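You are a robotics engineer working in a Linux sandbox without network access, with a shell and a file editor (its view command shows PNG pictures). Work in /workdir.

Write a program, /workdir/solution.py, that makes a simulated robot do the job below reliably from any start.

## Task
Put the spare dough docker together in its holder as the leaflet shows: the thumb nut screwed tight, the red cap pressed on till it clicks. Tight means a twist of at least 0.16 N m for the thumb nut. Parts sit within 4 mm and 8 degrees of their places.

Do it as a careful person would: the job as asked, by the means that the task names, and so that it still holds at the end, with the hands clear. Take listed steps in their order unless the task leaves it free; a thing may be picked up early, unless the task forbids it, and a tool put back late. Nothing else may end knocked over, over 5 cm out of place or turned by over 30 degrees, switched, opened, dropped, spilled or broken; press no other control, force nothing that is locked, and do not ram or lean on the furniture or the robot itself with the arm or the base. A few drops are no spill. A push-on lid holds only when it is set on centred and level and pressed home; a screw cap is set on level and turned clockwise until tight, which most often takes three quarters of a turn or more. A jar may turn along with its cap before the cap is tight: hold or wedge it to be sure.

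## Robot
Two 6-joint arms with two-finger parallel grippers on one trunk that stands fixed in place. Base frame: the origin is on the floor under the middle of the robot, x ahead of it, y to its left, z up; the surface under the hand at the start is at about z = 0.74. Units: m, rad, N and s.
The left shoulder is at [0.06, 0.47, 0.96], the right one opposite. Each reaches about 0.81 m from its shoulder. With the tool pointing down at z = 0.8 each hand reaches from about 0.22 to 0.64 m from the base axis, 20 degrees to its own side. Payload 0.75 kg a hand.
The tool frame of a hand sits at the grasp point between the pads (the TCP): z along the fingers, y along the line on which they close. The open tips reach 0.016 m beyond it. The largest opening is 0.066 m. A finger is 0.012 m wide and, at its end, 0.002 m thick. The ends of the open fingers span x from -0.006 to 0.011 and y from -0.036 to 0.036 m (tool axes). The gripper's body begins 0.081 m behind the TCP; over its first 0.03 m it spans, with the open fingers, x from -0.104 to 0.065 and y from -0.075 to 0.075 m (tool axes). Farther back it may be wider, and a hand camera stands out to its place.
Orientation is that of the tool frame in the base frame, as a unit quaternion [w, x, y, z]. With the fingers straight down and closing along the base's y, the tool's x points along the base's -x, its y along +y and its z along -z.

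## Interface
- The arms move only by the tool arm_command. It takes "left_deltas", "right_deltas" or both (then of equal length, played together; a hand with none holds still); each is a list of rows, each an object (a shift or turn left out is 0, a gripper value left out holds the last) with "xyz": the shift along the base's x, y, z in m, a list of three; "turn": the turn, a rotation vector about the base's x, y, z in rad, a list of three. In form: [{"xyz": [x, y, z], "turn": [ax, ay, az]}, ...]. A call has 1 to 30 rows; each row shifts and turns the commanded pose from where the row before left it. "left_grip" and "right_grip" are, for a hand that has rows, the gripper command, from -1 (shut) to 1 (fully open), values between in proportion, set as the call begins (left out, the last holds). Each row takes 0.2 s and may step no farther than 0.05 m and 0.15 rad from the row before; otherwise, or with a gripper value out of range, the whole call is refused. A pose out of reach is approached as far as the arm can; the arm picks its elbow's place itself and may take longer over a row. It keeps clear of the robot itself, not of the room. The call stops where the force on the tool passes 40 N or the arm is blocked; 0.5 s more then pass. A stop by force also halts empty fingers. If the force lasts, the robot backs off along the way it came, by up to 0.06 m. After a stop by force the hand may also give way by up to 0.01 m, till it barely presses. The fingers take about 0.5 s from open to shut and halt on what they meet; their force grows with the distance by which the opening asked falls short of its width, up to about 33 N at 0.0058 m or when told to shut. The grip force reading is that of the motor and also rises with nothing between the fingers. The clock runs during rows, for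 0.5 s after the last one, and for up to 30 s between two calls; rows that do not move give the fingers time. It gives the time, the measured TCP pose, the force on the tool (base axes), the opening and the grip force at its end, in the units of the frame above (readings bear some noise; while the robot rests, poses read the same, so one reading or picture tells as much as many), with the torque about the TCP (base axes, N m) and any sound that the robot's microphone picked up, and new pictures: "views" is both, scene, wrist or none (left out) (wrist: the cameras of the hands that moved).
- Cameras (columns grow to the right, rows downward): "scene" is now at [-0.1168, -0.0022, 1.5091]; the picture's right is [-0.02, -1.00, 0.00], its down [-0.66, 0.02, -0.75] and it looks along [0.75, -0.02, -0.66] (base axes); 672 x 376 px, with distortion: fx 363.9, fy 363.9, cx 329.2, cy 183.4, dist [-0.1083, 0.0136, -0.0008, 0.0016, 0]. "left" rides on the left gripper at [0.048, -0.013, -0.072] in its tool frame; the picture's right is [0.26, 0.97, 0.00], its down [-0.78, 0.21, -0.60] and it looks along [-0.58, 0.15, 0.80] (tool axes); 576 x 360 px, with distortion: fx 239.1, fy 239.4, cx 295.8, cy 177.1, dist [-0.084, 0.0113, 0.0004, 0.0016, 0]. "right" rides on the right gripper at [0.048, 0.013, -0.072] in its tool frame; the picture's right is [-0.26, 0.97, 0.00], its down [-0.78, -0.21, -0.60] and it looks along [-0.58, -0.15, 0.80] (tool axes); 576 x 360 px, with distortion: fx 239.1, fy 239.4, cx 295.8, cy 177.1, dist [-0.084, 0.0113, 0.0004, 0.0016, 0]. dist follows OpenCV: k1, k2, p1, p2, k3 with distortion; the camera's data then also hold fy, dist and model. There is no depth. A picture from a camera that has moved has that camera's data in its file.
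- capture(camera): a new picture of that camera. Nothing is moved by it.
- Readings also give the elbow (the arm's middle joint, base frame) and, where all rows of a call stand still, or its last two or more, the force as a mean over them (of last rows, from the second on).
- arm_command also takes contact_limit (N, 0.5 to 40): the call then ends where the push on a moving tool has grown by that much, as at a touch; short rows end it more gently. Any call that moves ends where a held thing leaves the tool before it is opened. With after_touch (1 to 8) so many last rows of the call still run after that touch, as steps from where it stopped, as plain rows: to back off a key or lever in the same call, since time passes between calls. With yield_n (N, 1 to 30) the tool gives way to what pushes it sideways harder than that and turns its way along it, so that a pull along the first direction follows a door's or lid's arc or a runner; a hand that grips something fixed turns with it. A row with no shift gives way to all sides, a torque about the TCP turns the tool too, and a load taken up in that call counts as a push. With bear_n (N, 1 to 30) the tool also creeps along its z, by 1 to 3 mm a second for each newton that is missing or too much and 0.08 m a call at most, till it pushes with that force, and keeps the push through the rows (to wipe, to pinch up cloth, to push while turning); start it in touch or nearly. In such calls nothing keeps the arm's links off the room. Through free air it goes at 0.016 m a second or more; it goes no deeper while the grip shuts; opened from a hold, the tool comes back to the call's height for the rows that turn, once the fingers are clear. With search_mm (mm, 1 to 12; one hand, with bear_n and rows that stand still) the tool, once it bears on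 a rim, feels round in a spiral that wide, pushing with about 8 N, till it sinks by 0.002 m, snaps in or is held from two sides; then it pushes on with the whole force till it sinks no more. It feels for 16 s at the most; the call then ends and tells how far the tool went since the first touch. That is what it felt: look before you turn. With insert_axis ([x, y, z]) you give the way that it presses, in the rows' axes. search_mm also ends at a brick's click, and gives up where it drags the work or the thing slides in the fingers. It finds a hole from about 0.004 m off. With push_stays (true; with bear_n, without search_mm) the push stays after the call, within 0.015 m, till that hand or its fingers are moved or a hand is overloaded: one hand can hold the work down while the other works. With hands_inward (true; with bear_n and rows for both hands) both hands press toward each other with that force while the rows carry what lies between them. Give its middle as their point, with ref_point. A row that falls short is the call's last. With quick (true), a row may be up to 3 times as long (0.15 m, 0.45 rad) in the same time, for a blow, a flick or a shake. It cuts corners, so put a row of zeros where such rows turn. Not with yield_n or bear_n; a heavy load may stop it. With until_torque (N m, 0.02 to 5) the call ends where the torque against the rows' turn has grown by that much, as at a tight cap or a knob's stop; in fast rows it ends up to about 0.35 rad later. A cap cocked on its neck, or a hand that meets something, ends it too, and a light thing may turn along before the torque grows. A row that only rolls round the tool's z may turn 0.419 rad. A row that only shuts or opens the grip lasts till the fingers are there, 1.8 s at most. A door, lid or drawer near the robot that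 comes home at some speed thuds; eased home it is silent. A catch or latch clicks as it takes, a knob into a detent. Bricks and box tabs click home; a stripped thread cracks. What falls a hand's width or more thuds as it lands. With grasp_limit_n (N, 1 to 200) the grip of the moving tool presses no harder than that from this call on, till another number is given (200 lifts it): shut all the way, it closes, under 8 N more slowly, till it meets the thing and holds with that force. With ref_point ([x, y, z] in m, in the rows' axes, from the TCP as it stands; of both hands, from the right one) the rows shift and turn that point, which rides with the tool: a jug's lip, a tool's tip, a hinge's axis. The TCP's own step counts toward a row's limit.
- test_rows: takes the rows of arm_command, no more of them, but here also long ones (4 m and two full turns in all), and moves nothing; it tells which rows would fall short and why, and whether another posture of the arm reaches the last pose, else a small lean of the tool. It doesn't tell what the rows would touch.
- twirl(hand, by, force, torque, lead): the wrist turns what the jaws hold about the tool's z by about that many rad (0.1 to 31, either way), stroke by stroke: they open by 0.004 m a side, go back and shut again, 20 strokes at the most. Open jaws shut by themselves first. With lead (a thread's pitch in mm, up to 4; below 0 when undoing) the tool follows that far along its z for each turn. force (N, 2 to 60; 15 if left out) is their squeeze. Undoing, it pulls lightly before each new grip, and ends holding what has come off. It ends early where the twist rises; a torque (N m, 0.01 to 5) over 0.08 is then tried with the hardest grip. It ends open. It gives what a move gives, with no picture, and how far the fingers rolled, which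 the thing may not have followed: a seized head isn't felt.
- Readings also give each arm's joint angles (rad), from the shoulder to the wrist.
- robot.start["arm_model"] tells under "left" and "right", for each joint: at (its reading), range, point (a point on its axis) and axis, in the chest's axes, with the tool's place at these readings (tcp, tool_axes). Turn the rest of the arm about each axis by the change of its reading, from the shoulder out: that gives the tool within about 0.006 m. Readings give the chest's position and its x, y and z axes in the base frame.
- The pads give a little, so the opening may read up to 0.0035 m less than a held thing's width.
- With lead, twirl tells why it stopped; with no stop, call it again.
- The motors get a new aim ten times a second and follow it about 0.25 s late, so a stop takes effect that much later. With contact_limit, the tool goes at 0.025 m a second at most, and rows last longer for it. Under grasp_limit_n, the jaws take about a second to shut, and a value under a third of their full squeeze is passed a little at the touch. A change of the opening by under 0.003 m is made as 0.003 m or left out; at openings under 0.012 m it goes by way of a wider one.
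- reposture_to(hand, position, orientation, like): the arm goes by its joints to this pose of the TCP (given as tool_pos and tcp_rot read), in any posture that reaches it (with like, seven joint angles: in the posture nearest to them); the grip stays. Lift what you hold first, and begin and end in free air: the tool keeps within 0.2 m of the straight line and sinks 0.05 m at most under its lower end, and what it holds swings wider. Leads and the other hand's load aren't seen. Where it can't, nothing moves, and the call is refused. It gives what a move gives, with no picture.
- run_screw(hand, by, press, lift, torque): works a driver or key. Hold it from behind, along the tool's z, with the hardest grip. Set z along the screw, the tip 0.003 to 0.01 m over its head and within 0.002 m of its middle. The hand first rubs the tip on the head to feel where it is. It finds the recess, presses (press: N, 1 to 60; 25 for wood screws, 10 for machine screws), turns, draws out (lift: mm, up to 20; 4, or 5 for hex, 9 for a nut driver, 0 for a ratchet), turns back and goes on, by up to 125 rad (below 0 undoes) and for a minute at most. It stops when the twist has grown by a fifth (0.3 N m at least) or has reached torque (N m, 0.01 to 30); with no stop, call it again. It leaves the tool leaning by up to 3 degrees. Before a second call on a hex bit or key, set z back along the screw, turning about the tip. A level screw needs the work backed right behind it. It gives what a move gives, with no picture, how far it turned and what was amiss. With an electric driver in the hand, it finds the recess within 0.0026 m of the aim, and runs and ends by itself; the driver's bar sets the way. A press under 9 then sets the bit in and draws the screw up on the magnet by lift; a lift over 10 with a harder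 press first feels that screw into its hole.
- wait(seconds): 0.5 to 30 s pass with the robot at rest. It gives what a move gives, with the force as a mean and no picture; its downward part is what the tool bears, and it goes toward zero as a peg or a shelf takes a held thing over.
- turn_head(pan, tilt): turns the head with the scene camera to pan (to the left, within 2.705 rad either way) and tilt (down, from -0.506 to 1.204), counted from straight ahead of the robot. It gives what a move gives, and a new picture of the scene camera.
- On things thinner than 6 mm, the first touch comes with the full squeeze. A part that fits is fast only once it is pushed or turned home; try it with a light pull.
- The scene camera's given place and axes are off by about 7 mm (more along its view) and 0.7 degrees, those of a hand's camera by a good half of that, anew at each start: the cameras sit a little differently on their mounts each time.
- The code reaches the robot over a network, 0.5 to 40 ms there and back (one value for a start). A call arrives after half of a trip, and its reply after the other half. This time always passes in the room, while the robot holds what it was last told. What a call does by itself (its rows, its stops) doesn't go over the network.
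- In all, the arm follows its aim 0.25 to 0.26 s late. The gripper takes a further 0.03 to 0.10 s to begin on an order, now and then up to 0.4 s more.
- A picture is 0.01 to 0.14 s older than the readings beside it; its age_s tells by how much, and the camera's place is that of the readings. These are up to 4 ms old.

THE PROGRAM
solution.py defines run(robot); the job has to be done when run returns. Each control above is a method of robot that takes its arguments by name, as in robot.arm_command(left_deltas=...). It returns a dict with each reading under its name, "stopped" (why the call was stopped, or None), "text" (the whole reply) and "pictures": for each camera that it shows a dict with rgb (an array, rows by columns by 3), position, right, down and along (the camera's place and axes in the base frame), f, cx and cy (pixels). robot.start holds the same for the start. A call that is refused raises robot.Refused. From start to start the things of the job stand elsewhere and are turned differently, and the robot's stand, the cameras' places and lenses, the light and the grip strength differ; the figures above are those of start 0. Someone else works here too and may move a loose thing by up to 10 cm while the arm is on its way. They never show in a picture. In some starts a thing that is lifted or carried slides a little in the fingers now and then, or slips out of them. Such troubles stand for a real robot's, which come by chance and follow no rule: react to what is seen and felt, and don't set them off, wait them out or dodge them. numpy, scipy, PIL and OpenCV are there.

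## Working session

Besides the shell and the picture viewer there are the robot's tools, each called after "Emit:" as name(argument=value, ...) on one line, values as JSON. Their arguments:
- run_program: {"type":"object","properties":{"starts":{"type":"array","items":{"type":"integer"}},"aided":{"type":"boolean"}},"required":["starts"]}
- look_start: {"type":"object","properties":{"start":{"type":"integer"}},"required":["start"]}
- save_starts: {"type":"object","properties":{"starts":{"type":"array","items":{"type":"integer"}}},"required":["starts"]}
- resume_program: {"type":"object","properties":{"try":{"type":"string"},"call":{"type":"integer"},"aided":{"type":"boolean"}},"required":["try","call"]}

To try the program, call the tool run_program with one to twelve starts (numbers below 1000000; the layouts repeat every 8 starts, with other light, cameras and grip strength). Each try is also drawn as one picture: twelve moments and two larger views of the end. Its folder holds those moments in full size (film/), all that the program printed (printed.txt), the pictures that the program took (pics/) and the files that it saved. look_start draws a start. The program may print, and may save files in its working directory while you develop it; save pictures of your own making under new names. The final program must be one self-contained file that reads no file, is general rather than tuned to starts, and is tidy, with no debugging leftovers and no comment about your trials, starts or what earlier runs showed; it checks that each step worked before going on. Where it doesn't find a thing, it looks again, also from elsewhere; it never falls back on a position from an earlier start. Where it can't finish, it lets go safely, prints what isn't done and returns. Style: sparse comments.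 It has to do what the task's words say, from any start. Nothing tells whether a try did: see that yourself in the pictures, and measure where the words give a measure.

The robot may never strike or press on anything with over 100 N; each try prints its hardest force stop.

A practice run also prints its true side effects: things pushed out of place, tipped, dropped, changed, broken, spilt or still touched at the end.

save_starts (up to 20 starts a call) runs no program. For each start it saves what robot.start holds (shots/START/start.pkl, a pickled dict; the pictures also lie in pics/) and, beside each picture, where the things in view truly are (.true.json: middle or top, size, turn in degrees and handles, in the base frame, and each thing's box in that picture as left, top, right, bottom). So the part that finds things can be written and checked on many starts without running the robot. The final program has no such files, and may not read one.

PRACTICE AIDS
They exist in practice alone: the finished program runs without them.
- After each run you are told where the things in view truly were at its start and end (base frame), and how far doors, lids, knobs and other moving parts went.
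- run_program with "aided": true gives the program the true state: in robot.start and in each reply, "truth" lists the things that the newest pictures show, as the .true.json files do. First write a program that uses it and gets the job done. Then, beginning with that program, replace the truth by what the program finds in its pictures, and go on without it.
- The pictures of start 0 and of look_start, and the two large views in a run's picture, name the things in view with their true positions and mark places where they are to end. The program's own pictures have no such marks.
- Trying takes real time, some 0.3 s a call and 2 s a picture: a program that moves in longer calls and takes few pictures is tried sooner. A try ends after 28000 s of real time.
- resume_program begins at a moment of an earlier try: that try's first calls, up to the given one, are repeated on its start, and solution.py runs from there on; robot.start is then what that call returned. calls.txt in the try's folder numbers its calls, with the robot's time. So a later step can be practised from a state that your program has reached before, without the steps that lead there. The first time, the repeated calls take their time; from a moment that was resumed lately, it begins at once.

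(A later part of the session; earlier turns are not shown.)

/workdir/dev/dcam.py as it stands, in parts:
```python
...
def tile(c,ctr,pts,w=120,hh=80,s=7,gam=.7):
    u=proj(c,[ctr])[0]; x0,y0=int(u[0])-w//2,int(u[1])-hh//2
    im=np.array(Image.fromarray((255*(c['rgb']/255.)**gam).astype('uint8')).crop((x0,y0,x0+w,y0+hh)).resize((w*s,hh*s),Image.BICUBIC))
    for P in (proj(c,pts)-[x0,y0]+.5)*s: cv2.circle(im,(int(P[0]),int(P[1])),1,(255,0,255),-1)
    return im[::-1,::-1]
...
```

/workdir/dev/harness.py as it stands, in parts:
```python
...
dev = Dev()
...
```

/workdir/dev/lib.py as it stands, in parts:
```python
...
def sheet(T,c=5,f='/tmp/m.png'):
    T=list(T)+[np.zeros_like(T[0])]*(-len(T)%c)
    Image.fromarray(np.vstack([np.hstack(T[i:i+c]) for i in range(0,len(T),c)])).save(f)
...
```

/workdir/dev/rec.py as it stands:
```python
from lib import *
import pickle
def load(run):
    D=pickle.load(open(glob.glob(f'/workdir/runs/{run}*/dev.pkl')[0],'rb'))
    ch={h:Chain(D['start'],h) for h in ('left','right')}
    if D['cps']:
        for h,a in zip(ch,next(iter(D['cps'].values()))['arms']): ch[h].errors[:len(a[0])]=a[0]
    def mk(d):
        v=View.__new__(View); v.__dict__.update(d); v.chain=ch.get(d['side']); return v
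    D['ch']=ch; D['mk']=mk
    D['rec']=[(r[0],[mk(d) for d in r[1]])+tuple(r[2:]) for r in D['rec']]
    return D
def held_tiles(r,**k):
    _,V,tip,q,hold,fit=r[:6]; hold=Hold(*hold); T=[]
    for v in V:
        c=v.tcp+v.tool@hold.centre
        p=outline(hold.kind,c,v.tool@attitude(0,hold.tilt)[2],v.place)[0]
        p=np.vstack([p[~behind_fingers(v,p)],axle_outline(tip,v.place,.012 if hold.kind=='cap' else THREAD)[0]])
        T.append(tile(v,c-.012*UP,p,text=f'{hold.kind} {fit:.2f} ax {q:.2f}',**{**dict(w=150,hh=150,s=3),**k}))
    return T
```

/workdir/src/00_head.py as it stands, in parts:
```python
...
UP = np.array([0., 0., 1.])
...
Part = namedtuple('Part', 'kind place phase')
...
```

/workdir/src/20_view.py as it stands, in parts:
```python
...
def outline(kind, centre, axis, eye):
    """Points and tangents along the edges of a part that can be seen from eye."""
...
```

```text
                                                                                                                                                                                                                                                                                                                                                                                                                                                                                                                                                                                                                                                                                                                                                                                                                                                                                                                                                                                                                                                                                                                                                                                                                                                                                                                                                                                                                                                                                                                                                    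                                                                                                                                                                                                                                                                                                                                                                                                                                                                                                                                                                                                                                                                                                                                                                                                                                                                                                                                                                                                           
DONE calls 573 clock 664.8 real 841

start 35: the program ran to its end; ended at 642 s after 568 calls; force stops 0; side effects: none; picture: runs/021_start35/film.png
truly, at the start (base frame, m): brass bush middle [0.527, -0.029, 0.744], turned -101.0 degrees; spiked wheel middle [0.419, 0.128, 0.745], turned -104.0 degrees; wheel spacer middle [0.583, -0.196, 0.744], turned -107.0 degrees; spiked wheel middle [0.446, 0.261, 0.745], turned -94.0 degrees; wheel spacer middle [0.49, -0.118, 0.744], turned -109.0 degrees; spiked wheel middle [0.361, 0.281, 0.745], turned -43.0 degrees; wheel spacer middle [0.397, -0.189, 0.744], turned -67.0 degrees; spiked wheel middle [0.512, 0.139, 0.745], turned -77.0 degrees; wheel spacer middle [0.485, -0.056, 0.744], turned -61.0 degrees; spiked wheel middle [0.638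, 0.197, 0.745], turned -74.0 degrees; wheel spacer middle [0.426, -0.057, 0.744], turned -42.0 degrees; spiked wheel middle [0.589, 0.382, 0.745], turned -47.0 degrees; brass bush middle [0.663, -0.17, 0.744], turned -100.0 degrees; thumb nut middle [0.525, -0.24, 0.746], turned -93.0 degrees; axle cap middle [0.557, -0.147, 0.748], turned -86.0 degrees; docker frame middle [0.626, 0.03, 0.838], turned -90.0 degrees
truly, at the end (base frame, m): spiked wheel middle [0.534, 0.029, 0.865], turned -87.0 degrees; wheel spacer middle [0.534, 0.029, 0.874], turned -62.0 degrees; spiked wheel middle [0.534, 0.029, 0.846], turned -111.0 degrees; wheel spacer middle [0.534, 0.029, 0.837], turned -104.0 degrees; spiked wheel middle [0.535, 0.029, 0.809], turned -52.0 degrees; wheel spacer middle [0.534, 0.029, 0.818], turned -41.0 degrees; spiked wheel middle [0.534, 0.029, 0.79], turned -89.0 degrees; wheel spacer middle [0.534, 0.029, 0.856], turned -25.0 degrees; spiked wheel middle [0.534, 0.028, 0.884], turned -80.0 degrees; wheel spacer middle [0.534, 0.029, 0.799], turned -43.0 degrees; spiked wheel middle [0.534, 0.029, 0.827], turned -88.0 degrees; thumb nut middle [0.534, 0.029, 0.913], turned -72.0 degrees; axle cap middle [0.557, -0.147, 0.748], turned -86.0 degrees
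                                                                                                                                                                                                                                                                                                                                                                                                                                                                                                                                                                                                                                                                                                                                                                                                                                                                                                                                                                                                                                                                                                                                                                                                                                                                                                                                                                                                                                                                                                                                                                                                                                                                                                                                                                                                                                                                                                                                                                                                                                                                                                                                                                                                                                                                                                                                                                                                                                                                                                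                                                               
DONE calls 561 clock 641.8 real 832

start 36: the program ran to its end; ended at 673 s after 591 calls; force stops 0; side effects: none; picture: runs/021_start36/film.png
truly, at the start (base frame, m): spiked wheel middle [0.428, 0.047, 0.745], turned -95.0 degrees; wheel spacer middle [0.468, -0.086, 0.744], turned -97.0 degrees; spiked wheel middle [0.426, 0.132, 0.745], turned -56.0 degrees; wheel spacer middle [0.467, -0.274, 0.744], turned -92.0 degrees; spiked wheel middle [0.473, 0.275, 0.745], turned -71.0 degrees; wheel spacer middle [0.395, -0.199, 0.744], turned -107.0 degrees; spiked wheel middle [0.671, 0.095, 0.745], turned -68.0 degrees; wheel spacer middle [0.517, -0.198, 0.744], turned -61.0 degrees; spiked wheel middle [0.527, 0.11, 0.745], turned -42.0 degrees; wheel spacer middle [0.666, -0.158, 0.744], turned -79.0 degrees; spiked wheel middle [0.607, 0.237, 0.745], turned -35.0 degrees; brass bush middle [0.578, -0.223, 0.744], turned -97.0 degrees; thumb nut middle [0.577, -0.325, 0.746], turned -80.0 degrees; axle cap middle [0.687, -0.236, 0.748], turned -102.0 degrees
truly, at the end (base frame, m): brass bush middle [0.535, -0.072, 0.893], turned -86.0 degrees; spiked wheel middle [0.535, -0.07, 0.79], turned -40.0 degrees; wheel spacer middle [0.535, -0.07, 0.799], turned -103.0 degrees; spiked wheel middle [0.534, -0.071, 0.827], turned -49.0 degrees; wheel spacer middle [0.534, -0.071, 0.837], turned -59.0 degrees; spiked wheel middle [0.534, -0.071, 0.809], turned -101.0 degrees; wheel spacer middle [0.534, -0.071, 0.818], turned -113.0 degrees; spiked wheel middle [0.535, -0.071, 0.865], turned -89.0 degrees; wheel spacer middle [0.535, -0.072, 0.856], turned -43.0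 degrees; spiked wheel middle [0.535, -0.072, 0.884], turned -63.0 degrees; wheel spacer middle [0.535, -0.071, 0.874], turned -74.0 degrees; spiked wheel middle [0.534, -0.071, 0.846], turned -56.0 degrees; thumb nut middle [0.535, -0.072, 0.913], turned -58.0 degrees; axle cap middle [0.687, -0.236, 0.748], turned -102.0 degrees; docker frame middle [0.625, -0.07, 0.838], turned -89.0 degrees
                                                                                                                                                                                                                                                                                                                                                                                                                                                                                                                                                                                                                                                                                                                                                                                                                                                                                                                                                                                                                                                                                                                                                                                                                                                                                                                                                                                                                                                                                                                                                                                                                                                                                                                                                                                                                                                                                                                                                                                                                                                                                  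                                                                                                                                                                                                                                                                                                                                                                                                                                                                             
DONE calls 589 clock 673.4 real 903

start 37: the program ran to its end; ended at 137 s after 121 calls; force stops 0; side effects: none; picture: runs/021_start37/film.png
truly, at the start (base frame, m): brass bush middle [0.615, -0.198, 0.744], turned -68.0 degrees; spiked wheel middle [0.4, -0.062, 0.745], turned -100.0 degrees; wheel spacer middle [0.527, -0.137, 0.744], turned -114.0 degrees; spiked wheel middle [0.451, 0.126, 0.745], turned -83.0 degrees; wheel spacer middle [0.478, -0.182, 0.744], turned -114.0 degrees; spiked wheel middle [0.393, 0.228, 0.745], turned -60.0 degrees; wheel spacer middle [0.513, -0.339, 0.744], turned -69.0 degrees; spiked wheel middle [0.518, 0.027, 0.745], turned -62.0 degrees; wheel spacer middle [0.637, -0.268, 0.744], turned -67.0 degrees; spiked wheel middle [0.545, 0.158, 0.745], turned -21.0 degrees; wheel spacer middle [0.563, -0.237, 0.744], turned -75.0 degrees; spiked wheel middle [0.542, 0.265, 0.745], turned -18.0 degrees; brass bush middle [0.695, -0.258, 0.744], turned -91.0 degrees; thumb nut middle [0.599, -0.441, 0.746], turned -100.0 degrees; axle cap middle [0.656, -0.377, 0.748], turned -70.0 degrees; docker frame middle [0.626, -0.07, 0.838], turned -90.0 degrees
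truly, at the end (base frame, m): brass bush middle [0.692, -0.187, 0.744], turned -70.0 degrees; spiked wheel middle [0.4, -0.062, 0.745], turned -100.0 degrees; wheel spacer middle [0.527, -0.137, 0.744], turned -114.0 degrees; spiked wheel middle [0.451, 0.126, 0.745], turned -83.0 degrees; wheel spacer middle [0.478, -0.182, 0.744], turned -114.0 degrees; spiked wheel middle [0.393, 0.228, 0.745], turned -60.0 degrees; wheel spacer middle [0.513, -0.339, 0.744], turned -69.0 degrees; spiked wheel middle [0.518, 0.027, 0.745], turned -62.0 degrees; wheel spacer middle [0.637, -0.268, 0.744], turned -67.0 degrees; spiked wheel middle [0.545, 0.158, 0.745], turned -21.0 degrees; wheel spacer middle [0.563, -0.237, 0.744], turned -75.0 degrees; spiked wheel middle [0.542, 0.265, 0.745], turned -18.0 degrees; brass bush middle [0.695, -0.258, 0.744], turned -91.0 degrees; thumb nut middle [0.599, -0.441, 0.746], turned -100.0 degrees; axle cap middle [0.656, -0.377, 0.748], turned -70.0 degrees; dough docker leaflet middle [0.784, 0.249, 0.873], turned -101.0 degrees
                                                                                                                                                                                                                                                                                                                                                                                                                                                                                                                                                                                                                                                                                                                                                                                                                                                                                                                                                                                                                                                                                                                                                                                                                                                                                                                                                                    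                                                                                                                                                                                                                                                                                                                                                                                                                                                                                                                                                                                                                                                                                                                                                                                                                                                                                                                                                                                                                                                                                                                                  
FAILED at 0: Trouble(Setback('the bush is not where it was')) calls 121 clock 137.0 real 131

start 38: the program ran to its end; ended at 887 s after 816 calls; force stops 0; side effects: none; picture: runs/021_start38/film.png
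truly, at the start (base frame, m): brass bush middle [0.626, -0.134, 0.744], turned -108.0 degrees; spiked wheel middle [0.393, -0.028, 0.745], turned -84.0 degrees; wheel spacer middle [0.418, -0.125, 0.744], turned -81.0 degrees; spiked wheel middle [0.474, 0.062, 0.745], turned -71.0 degrees; wheel spacer middle [0.367, -0.168, 0.744], turned -56.0 degrees; spiked wheel middle [0.347, 0.133, 0.745], turned -69.0 degrees; wheel spacer middle [0.471, -0.271, 0.744], turned -94.0 degrees; spiked wheel middle [0.602, 0.019, 0.745], turned -53.0 degrees; wheel spacer middle [0.645, -0.189, 0.744], turned -55.0 degrees; spiked wheel middle [0.473, 0.157, 0.745], turned -53.0 degrees; wheel spacer middle [0.494, -0.141, 0.744], turned -45.0 degrees; spiked wheel middle [0.653, 0.299, 0.745], turned -42.0 degrees; brass bush middle [0.625, -0.307, 0.744], turned -85.0 degrees; thumb nut middle [0.391, -0.378, 0.746], turned -122.0 degrees; axle cap middle [0.588, -0.421, 0.748], turned -94.0 degrees; docker frame middle [0.626, -0.07, 0.838], turned -90.0 degrees
truly, at the end (base frame, m): brass bush middle [0.626, -0.134, 0.744], turned -108.0 degrees; spiked wheel middle [0.534, -0.071, 0.809], turned -95.0 degrees; spiked wheel middle [0.534, -0.072, 0.846], turned -65.0 degrees; spiked wheel middle [0.534, -0.072, 0.827], turned -63.0 degrees; wheel spacer middle [0.535, -0.072, 0.856], turned -14.0 degrees; spiked wheel middle [0.535, -0.072, 0.865], turned -63.0 degrees; wheel spacer middle [0.535, -0.072, 0.874], turned -26.0 degrees; spiked wheel middle [0.534, -0.071, 0.79], turned -65.0 degrees; spiked wheel middle [0.2, -0.14, 0.745], turned 58.0 degrees; thumb nut middle [0.391, -0.378, 0.746], turned -122.0 degrees; axle cap middle [0.588, -0.421, 0.748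], turned -94.0 degrees; docker frame middle [0.625, -0.07, 0.838], turned -89.0 degrees
                                                                                                                                                                                                                                                                                                                                                                                                                                                                                                                                                                                                                                                                                                                                                                                                                                                                                                                                                                                                                                                                                                                                                                                                                                                                                                                                                                                                                                                                                                                                                                                                                                                                                                                                                                                                                                                                                                                                                                                                                                                                                                                                                                                                                                                                                                                                                                                                       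                                                                                             
FAILED at 11: Trouble(Setback('the wheel is not where it was')) calls 812 clock 887.1 real 958

start 39: the program ran to its end; ended at 673 s after 601 calls; force stops 0; side effects: none; picture: runs/021_start39/film.png
truly, at the start (base frame, m): brass bush middle [0.599, -0.068, 0.744], turned -123.0 degrees; spiked wheel middle [0.44, 0.075, 0.745], turned -119.0 degrees; wheel spacer middle [0.453, -0.044, 0.744], turned -96.0 degrees; spiked wheel middle [0.452, 0.182, 0.745], turned -113.0 degrees; wheel spacer middle [0.423, -0.166, 0.744], turned -50.0 degrees; spiked wheel middle [0.459, 0.345, 0.745], turned -30.0 degrees; wheel spacer middle [0.374, -0.162, 0.744], turned -41.0 degrees; spiked wheel middle [0.651, 0.118, 0.745], turned -91.0 degrees; wheel spacer middle [0.537, -0.103, 0.744], turned -38.0 degrees; spiked wheel middle [0.544, 0.233, 0.745], turned -44.0 degrees; wheel spacer middle [0.42, -0.088, 0.744], turned -47.0 degrees; spiked wheel middle [0.606, 0.373, 0.745], turned -22.0 degrees; brass bush middle [0.592, -0.197, 0.744], turned -70.0 degrees; thumb nut middle [0.448, -0.279, 0.746], turned -58.0 degrees; axle cap middle [0.545, -0.27, 0.748], turned -53.0 degrees; docker frame middle [0.626, 0.03, 0.838], turned -90.0 degrees
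truly, at the end (base frame, m): brass bush middle [0.535, 0.028, 0.893], turned -98.0 degrees; spiked wheel middle [0.535, 0.029, 0.809], turned -116.0 degrees; spiked wheel middle [0.536, 0.029, 0.79], turned -118.0 degrees; wheel spacer middle [0.535, 0.028, 0.856], turned -31.0 degrees; spiked wheel middle [0.535, 0.028, 0.846], turned -44.0 degrees; wheel spacer middle [0.536, 0.029, 0.818], turned -33.0 degrees; spiked wheel middle [0.535, 0.028, 0.884], turned -86.0 degrees; wheel spacer middle [0.535, 0.028, 0.874], turned -43.0 degrees; spiked wheel middle [0.536, 0.029, 0.827], turned -53.0 degrees; wheel spacer middle [0.535, 0.029, 0.837], turned -41.0 degrees; spiked wheel middle [0.535, 0.028, 0.865], turned -60.0 degrees; thumb nut middle [0.535, 0.028, 0.913], turned -37.0 degrees; axle cap middle [0.545, -0.27, 0.748], turned -53.0 degrees
                                                                                                                                                                                                                                                                                                                                                                                                                                                                                                                                                                                                                                                                                                                                                                                                                                                                                                                                                                                                                                                                                                                                                                                                                                                                                                                                                                                                                                                                                                                                                                                         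                                                                                                                                                                                                                                                                                                                                                                                                                                                                                                                                                                                                                                                                                                                                                                                                                                                                                                                                                                      
DONE calls 598 clock 673.2 real 856

start 40: the program ran to its end; ended at 683 s after 615 calls; force stops 0; side effects: none; picture: runs/021_start40/film.png
truly, at the start (base frame, m): brass bush middle [0.665, -0.129, 0.744], turned -69.0 degrees; spiked wheel middle [0.421, 0.05, 0.745], turned -72.0 degrees; wheel spacer middle [0.48, -0.126, 0.744], turned -65.0 degrees; spiked wheel middle [0.421, 0.158, 0.745], turned -59.0 degrees; wheel spacer middle [0.548, -0.141, 0.744], turned -106.0 degrees; spiked wheel middle [0.475, 0.254, 0.745], turned -92.0 degrees; wheel spacer middle [0.518, -0.361, 0.744], turned -82.0 degrees; spiked wheel middle [0.525, 0.021, 0.745], turned -48.0 degrees; wheel spacer middle [0.535, -0.207, 0.744], turned -79.0 degrees; spiked wheel middle [0.563, 0.134, 0.745], turned -75.0 degrees;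 wheel spacer middle [0.59, -0.275, 0.744], turned -83.0 degrees; spiked wheel middle [0.6, 0.237, 0.745], turned -36.0 degrees; brass bush middle [0.607, -0.228, 0.744], turned -76.0 degrees; thumb nut middle [0.356, -0.3, 0.746], turned -129.0 degrees; axle cap middle [0.547, -0.299, 0.748], turned -114.0 degrees; docker frame middle [0.626, -0.07, 0.838], turned -90.0 degrees
truly, at the end (base frame, m): brass bush middle [0.535, -0.072, 0.893], turned -89.0 degrees; spiked wheel middle [0.534, -0.071, 0.809], turned -63.0 degrees; wheel spacer middle [0.534, -0.071, 0.799], turned -60.0 degrees; spiked wheel middle [0.534, -0.07, 0.79], turned -60.0 degrees; wheel spacer middle [0.534, -0.071, 0.874], turned -117.0 degrees; spiked wheel middle [0.534, -0.071, 0.827], turned -118.0 degrees; wheel spacer middle [0.534, -0.071, 0.856], turned -40.0 degrees; spiked wheel middle [0.534, -0.071, 0.865], turned -65.0 degrees; wheel spacer middle [0.535, -0.071, 0.837], turned -61.0 degrees; spiked wheel middle [0.534, -0.072, 0.884], turned -93.0 degrees; wheel spacer middle [0.534, -0.071, 0.818], turned -58.0 degrees; spiked wheel middle [0.535, -0.071, 0.846], turned 123.0 degrees; thumb nut middle [0.534, -0.072, 0.913], turned -121.0 degrees; axle cap middle [0.547, -0.299, 0.748], turned -114.0 degrees; docker frame middle [0.625, -0.07, 0.838], turned -89.0 degrees
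                                                                                                                                                                                                                                                                                                                                                                                                                                                                                                                                                                                                                                                                                                                                                                                                                                                                                                                                                                                                                                                                                                                                                                                                                                                                                                                                                                                                                                                                                                                                                                                                                                                                                                                                                                                                                                                                                                                                                                                                                                                                                                                                                                                                                                                                                                                                                                                                                                                                                                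                                                               
DONE calls 609 clock 683.1 real 846

start 41: the program ran to its end; ended at 651 s after 583 calls; force stops 0; side effects: none; picture: runs/021_start41/film.png
truly, at the start (base frame, m): brass bush middle [0.647, -0.11, 0.744], turned -117.0 degrees; spiked wheel middle [0.453, 0.054, 0.745], turned -116.0 degrees; wheel spacer middle [0.438, -0.065, 0.744], turned -87.0 degrees; spiked wheel middle [0.463, 0.176, 0.745], turned -105.0 degrees; wheel spacer middle [0.381, -0.038, 0.744], turned -103.0 degrees; spiked wheel middle [0.478, 0.386, 0.745], turned -43.0 degrees; wheel spacer middle [0.391, -0.153, 0.744], turned -60.0 degrees; spiked wheel middle [0.58, 0.123, 0.745], turned -75.0 degrees; wheel spacer middle [0.5, -0.108, 0.744], turned -34.0 degrees; spiked wheel middle [0.586, 0.241, 0.745], turned -38.0 degrees; wheel spacer middle [0.55, -0.088, 0.744], turned -78.0 degrees; spiked wheel middle [0.583, 0.391, 0.745], turned -50.0 degrees; brass bush middle [0.597, -0.043, 0.744], turned -88.0 degrees; thumb nut middle [0.522, -0.32, 0.746], turned -118.0 degrees; axle cap middle [0.6, -0.242, 0.748], turned -68.0 degrees; docker frame middle [0.626, 0.03, 0.838], turned -90.0 degrees
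truly, at the end (base frame, m): spiked wheel middle [0.534, 0.029, 0.827], turned -103.0 degrees; wheel spacer middle [0.535, 0.029, 0.837], turned -72.0 degrees; spiked wheel middle [0.535, 0.029, 0.809], turned -108.0 degrees; wheel spacer middle [0.534, 0.029, 0.856], turned -104.0 degrees; spiked wheel middle [0.534, 0.029, 0.846], turned -89.0 degrees; spiked wheel middle [0.535, 0.029, 0.884], turned -86.0 degrees; wheel spacer middle [0.535, 0.029, 0.818], turned -18.0 degrees; spiked wheel middle [0.534, 0.029, 0.79], turned -57.0 degrees; wheel spacer middle [0.535, 0.029, 0.874], turned -71.0 degrees; spiked wheel middle [0.534, 0.029, 0.865], turned -74.0 degrees; thumb nut middle [0.534, 0.029, 0.913], turned -89.0 degrees; axle cap middle [0.6, -0.242, 0.748], turned -68.0 degrees; dough docker leaflet middle [0.805, 0.3, 0.873], turned -105.0 degrees
                                                                                                                                                                                                                                                                                                                                                                                                                                                                                                                                                                                                                                                                                                                                                                                                                                                                                                                                                                                                                                                                                                                                                                                                                                                                                                                                                                                                                                                                                                                                                                                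                                                                                                                                                                                                                                                                                                                                                                                                                                                                                                                                                                                                                                                                                                                                                                                                                                                                                                                                                                               
DONE calls 578 clock 650.9 real 966

start 42: the program ran to its end; ended at 694 s after 614 calls; force stops 0; side effects: none; picture: runs/021_start42/film.png
truly, at the start (base frame, m): brass bush middle [0.467, 0.029, 0.744], turned -51.0 degrees; spiked wheel middle [0.449, 0.152, 0.745], turned -50.0 degrees; wheel spacer middle [0.54, -0.201, 0.744], turned -104.0 degrees; spiked wheel middle [0.467, 0.251, 0.745], turned -53.0 degrees; wheel spacer middle [0.423, -0.098, 0.744], turned -69.0 degrees; spiked wheel middle [0.405, 0.363, 0.745], turned -57.0 degrees; wheel spacer middle [0.53, -0.296, 0.744], turned -84.0 degrees; spiked wheel middle [0.68, 0.198, 0.745], turned -61.0 degrees; wheel spacer middle [0.515, -0.05, 0.744], turned -96.0 degrees; spiked wheel middle [0.586, 0.199, 0.745], turned -59.0 degrees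; wheel spacer middle [0.444, -0.047, 0.744], turned -45.0 degrees; spiked wheel middle [0.612, 0.326, 0.745], turned -20.0 degrees; brass bush middle [0.653, -0.097, 0.744], turned -82.0 degrees; thumb nut middle [0.362, -0.184, 0.746], turned -107.0 degrees; axle cap middle [0.644, -0.313, 0.748], turned -66.0 degrees; docker frame middle [0.625, 0.03, 0.838], turned -90.0 degrees
truly, at the end (base frame, m): spiked wheel middle [0.535, 0.03, 0.79], turned -55.0 degrees; wheel spacer middle [0.535, 0.03, 0.837], turned -88.0 degrees; spiked wheel middle [0.535, 0.03, 0.827], turned -58.0 degrees; wheel spacer middle [0.534, 0.029, 0.874], turned -8.0 degrees; spiked wheel middle [0.535, 0.03, 0.809], turned -88.0 degrees; wheel spacer middle [0.535, 0.03, 0.818], turned -58.0 degrees; spiked wheel middle [0.534, 0.029, 0.884], turned -57.0 degrees; wheel spacer middle [0.534, 0.029, 0.856], turned -104.0 degrees; spiked wheel middle [0.534, 0.029, 0.865], turned -88.0 degrees; spiked wheel middle [0.534, 0.029, 0.846], turned -44.0 degrees; thumb nut middle [0.534, 0.029, 0.913], turned -104.0 degrees; axle cap middle [0.644, -0.313, 0.748], turned -66.0 degrees
                                                                                                                                                                                                                                                                                                                                                                                                                                                                                                                                                                                                                                                                                                                                                                                                                                                                                                                                                                                                                                                                                                                                                                                                                                                           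                                                                                                                                                                                                                                                                                                                                                                                                                                                                                                                                                                                                                                                                                                                                                                                                                                                                                                                                                                                                                                                                                                                                                                                                                                                                                                   
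DONE calls 609 clock 694.3 real 1004

start 43: the program ran to its end; ended at 655 s after 580 calls; force stops 0; side effects: none; picture: runs/021_start43/film.png
truly, at the start (base frame, m): brass bush middle [0.527, -0.029, 0.744], turned -101.0 degrees; spiked wheel middle [0.419, 0.128, 0.745], turned -104.0 degrees; wheel spacer middle [0.583, -0.196, 0.744], turned -107.0 degrees; spiked wheel middle [0.446, 0.261, 0.745], turned -94.0 degrees; wheel spacer middle [0.49, -0.118, 0.744], turned -109.0 degrees; spiked wheel middle [0.361, 0.281, 0.745], turned -43.0 degrees; wheel spacer middle [0.397, -0.189, 0.744], turned -67.0 degrees; spiked wheel middle [0.512, 0.139, 0.745], turned -77.0 degrees; wheel spacer middle [0.485, -0.056, 0.744], turned -61.0 degrees; spiked wheel middle [0.638, 0.197, 0.745], turned -74.0 degrees; wheel spacer middle [0.426, -0.057, 0.744], turned -42.0 degrees; spiked wheel middle [0.589, 0.382, 0.745], turned -47.0 degrees; brass bush middle [0.663, -0.17, 0.744], turned -100.0 degrees; thumb nut middle [0.525, -0.24, 0.746], turned -93.0 degrees; axle cap middle [0.557, -0.147, 0.748], turned -86.0 degrees; docker frame middle [0.626, 0.03, 0.838], turned -90.0 degrees
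truly, at the end (base frame, m): brass bush middle [0.534, 0.028, 0.893], turned -124.0 degrees; spiked wheel middle [0.534, 0.028, 0.865], turned -89.0 degrees; wheel spacer middle [0.534, 0.028, 0.874], turned -73.0 degrees; spiked wheel middle [0.534, 0.028, 0.846], turned -119.0 degrees; wheel spacer middle [0.534, 0.029, 0.837], turned -102.0 degrees; spiked wheel middle [0.534, 0.029, 0.809], turned -59.0 degrees; wheel spacer middle [0.534, 0.029, 0.799], turned -59.0 degrees; spiked wheel middle [0.534, 0.029, 0.79], turned -89.0 degrees; wheel spacer middle [0.534, 0.028, 0.856], turned -42.0 degrees; spiked wheel middle [0.534, 0.028, 0.884], turned -85.0 degrees; wheel spacer middle [0.534, 0.029, 0.818], turned -45.0 degrees; spiked wheel middle [0.534, 0.029, 0.827], turned -88.0 degrees; thumb nut middle [0.534, 0.028, 0.913], turned -72.0 degrees; axle cap middle [0.557, -0.147, 0.748], turned -86.0 degrees
                                                                                                                                                                                                                                                                                                                                                                                                                                                                                                                                                                                                                                                                                                                                                                                                                                                                                                                                                                                                                                                                                                                                                                                                                                                                                                                                                                                                                                                                                                                      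                                                                                                                                                                                                                                                                                                                                                                                                                                                                                                                                                                                                                                                                                                                                                                                                                                                                                                                                                                                                                                         
DONE calls 573 clock 654.8 real 871
```

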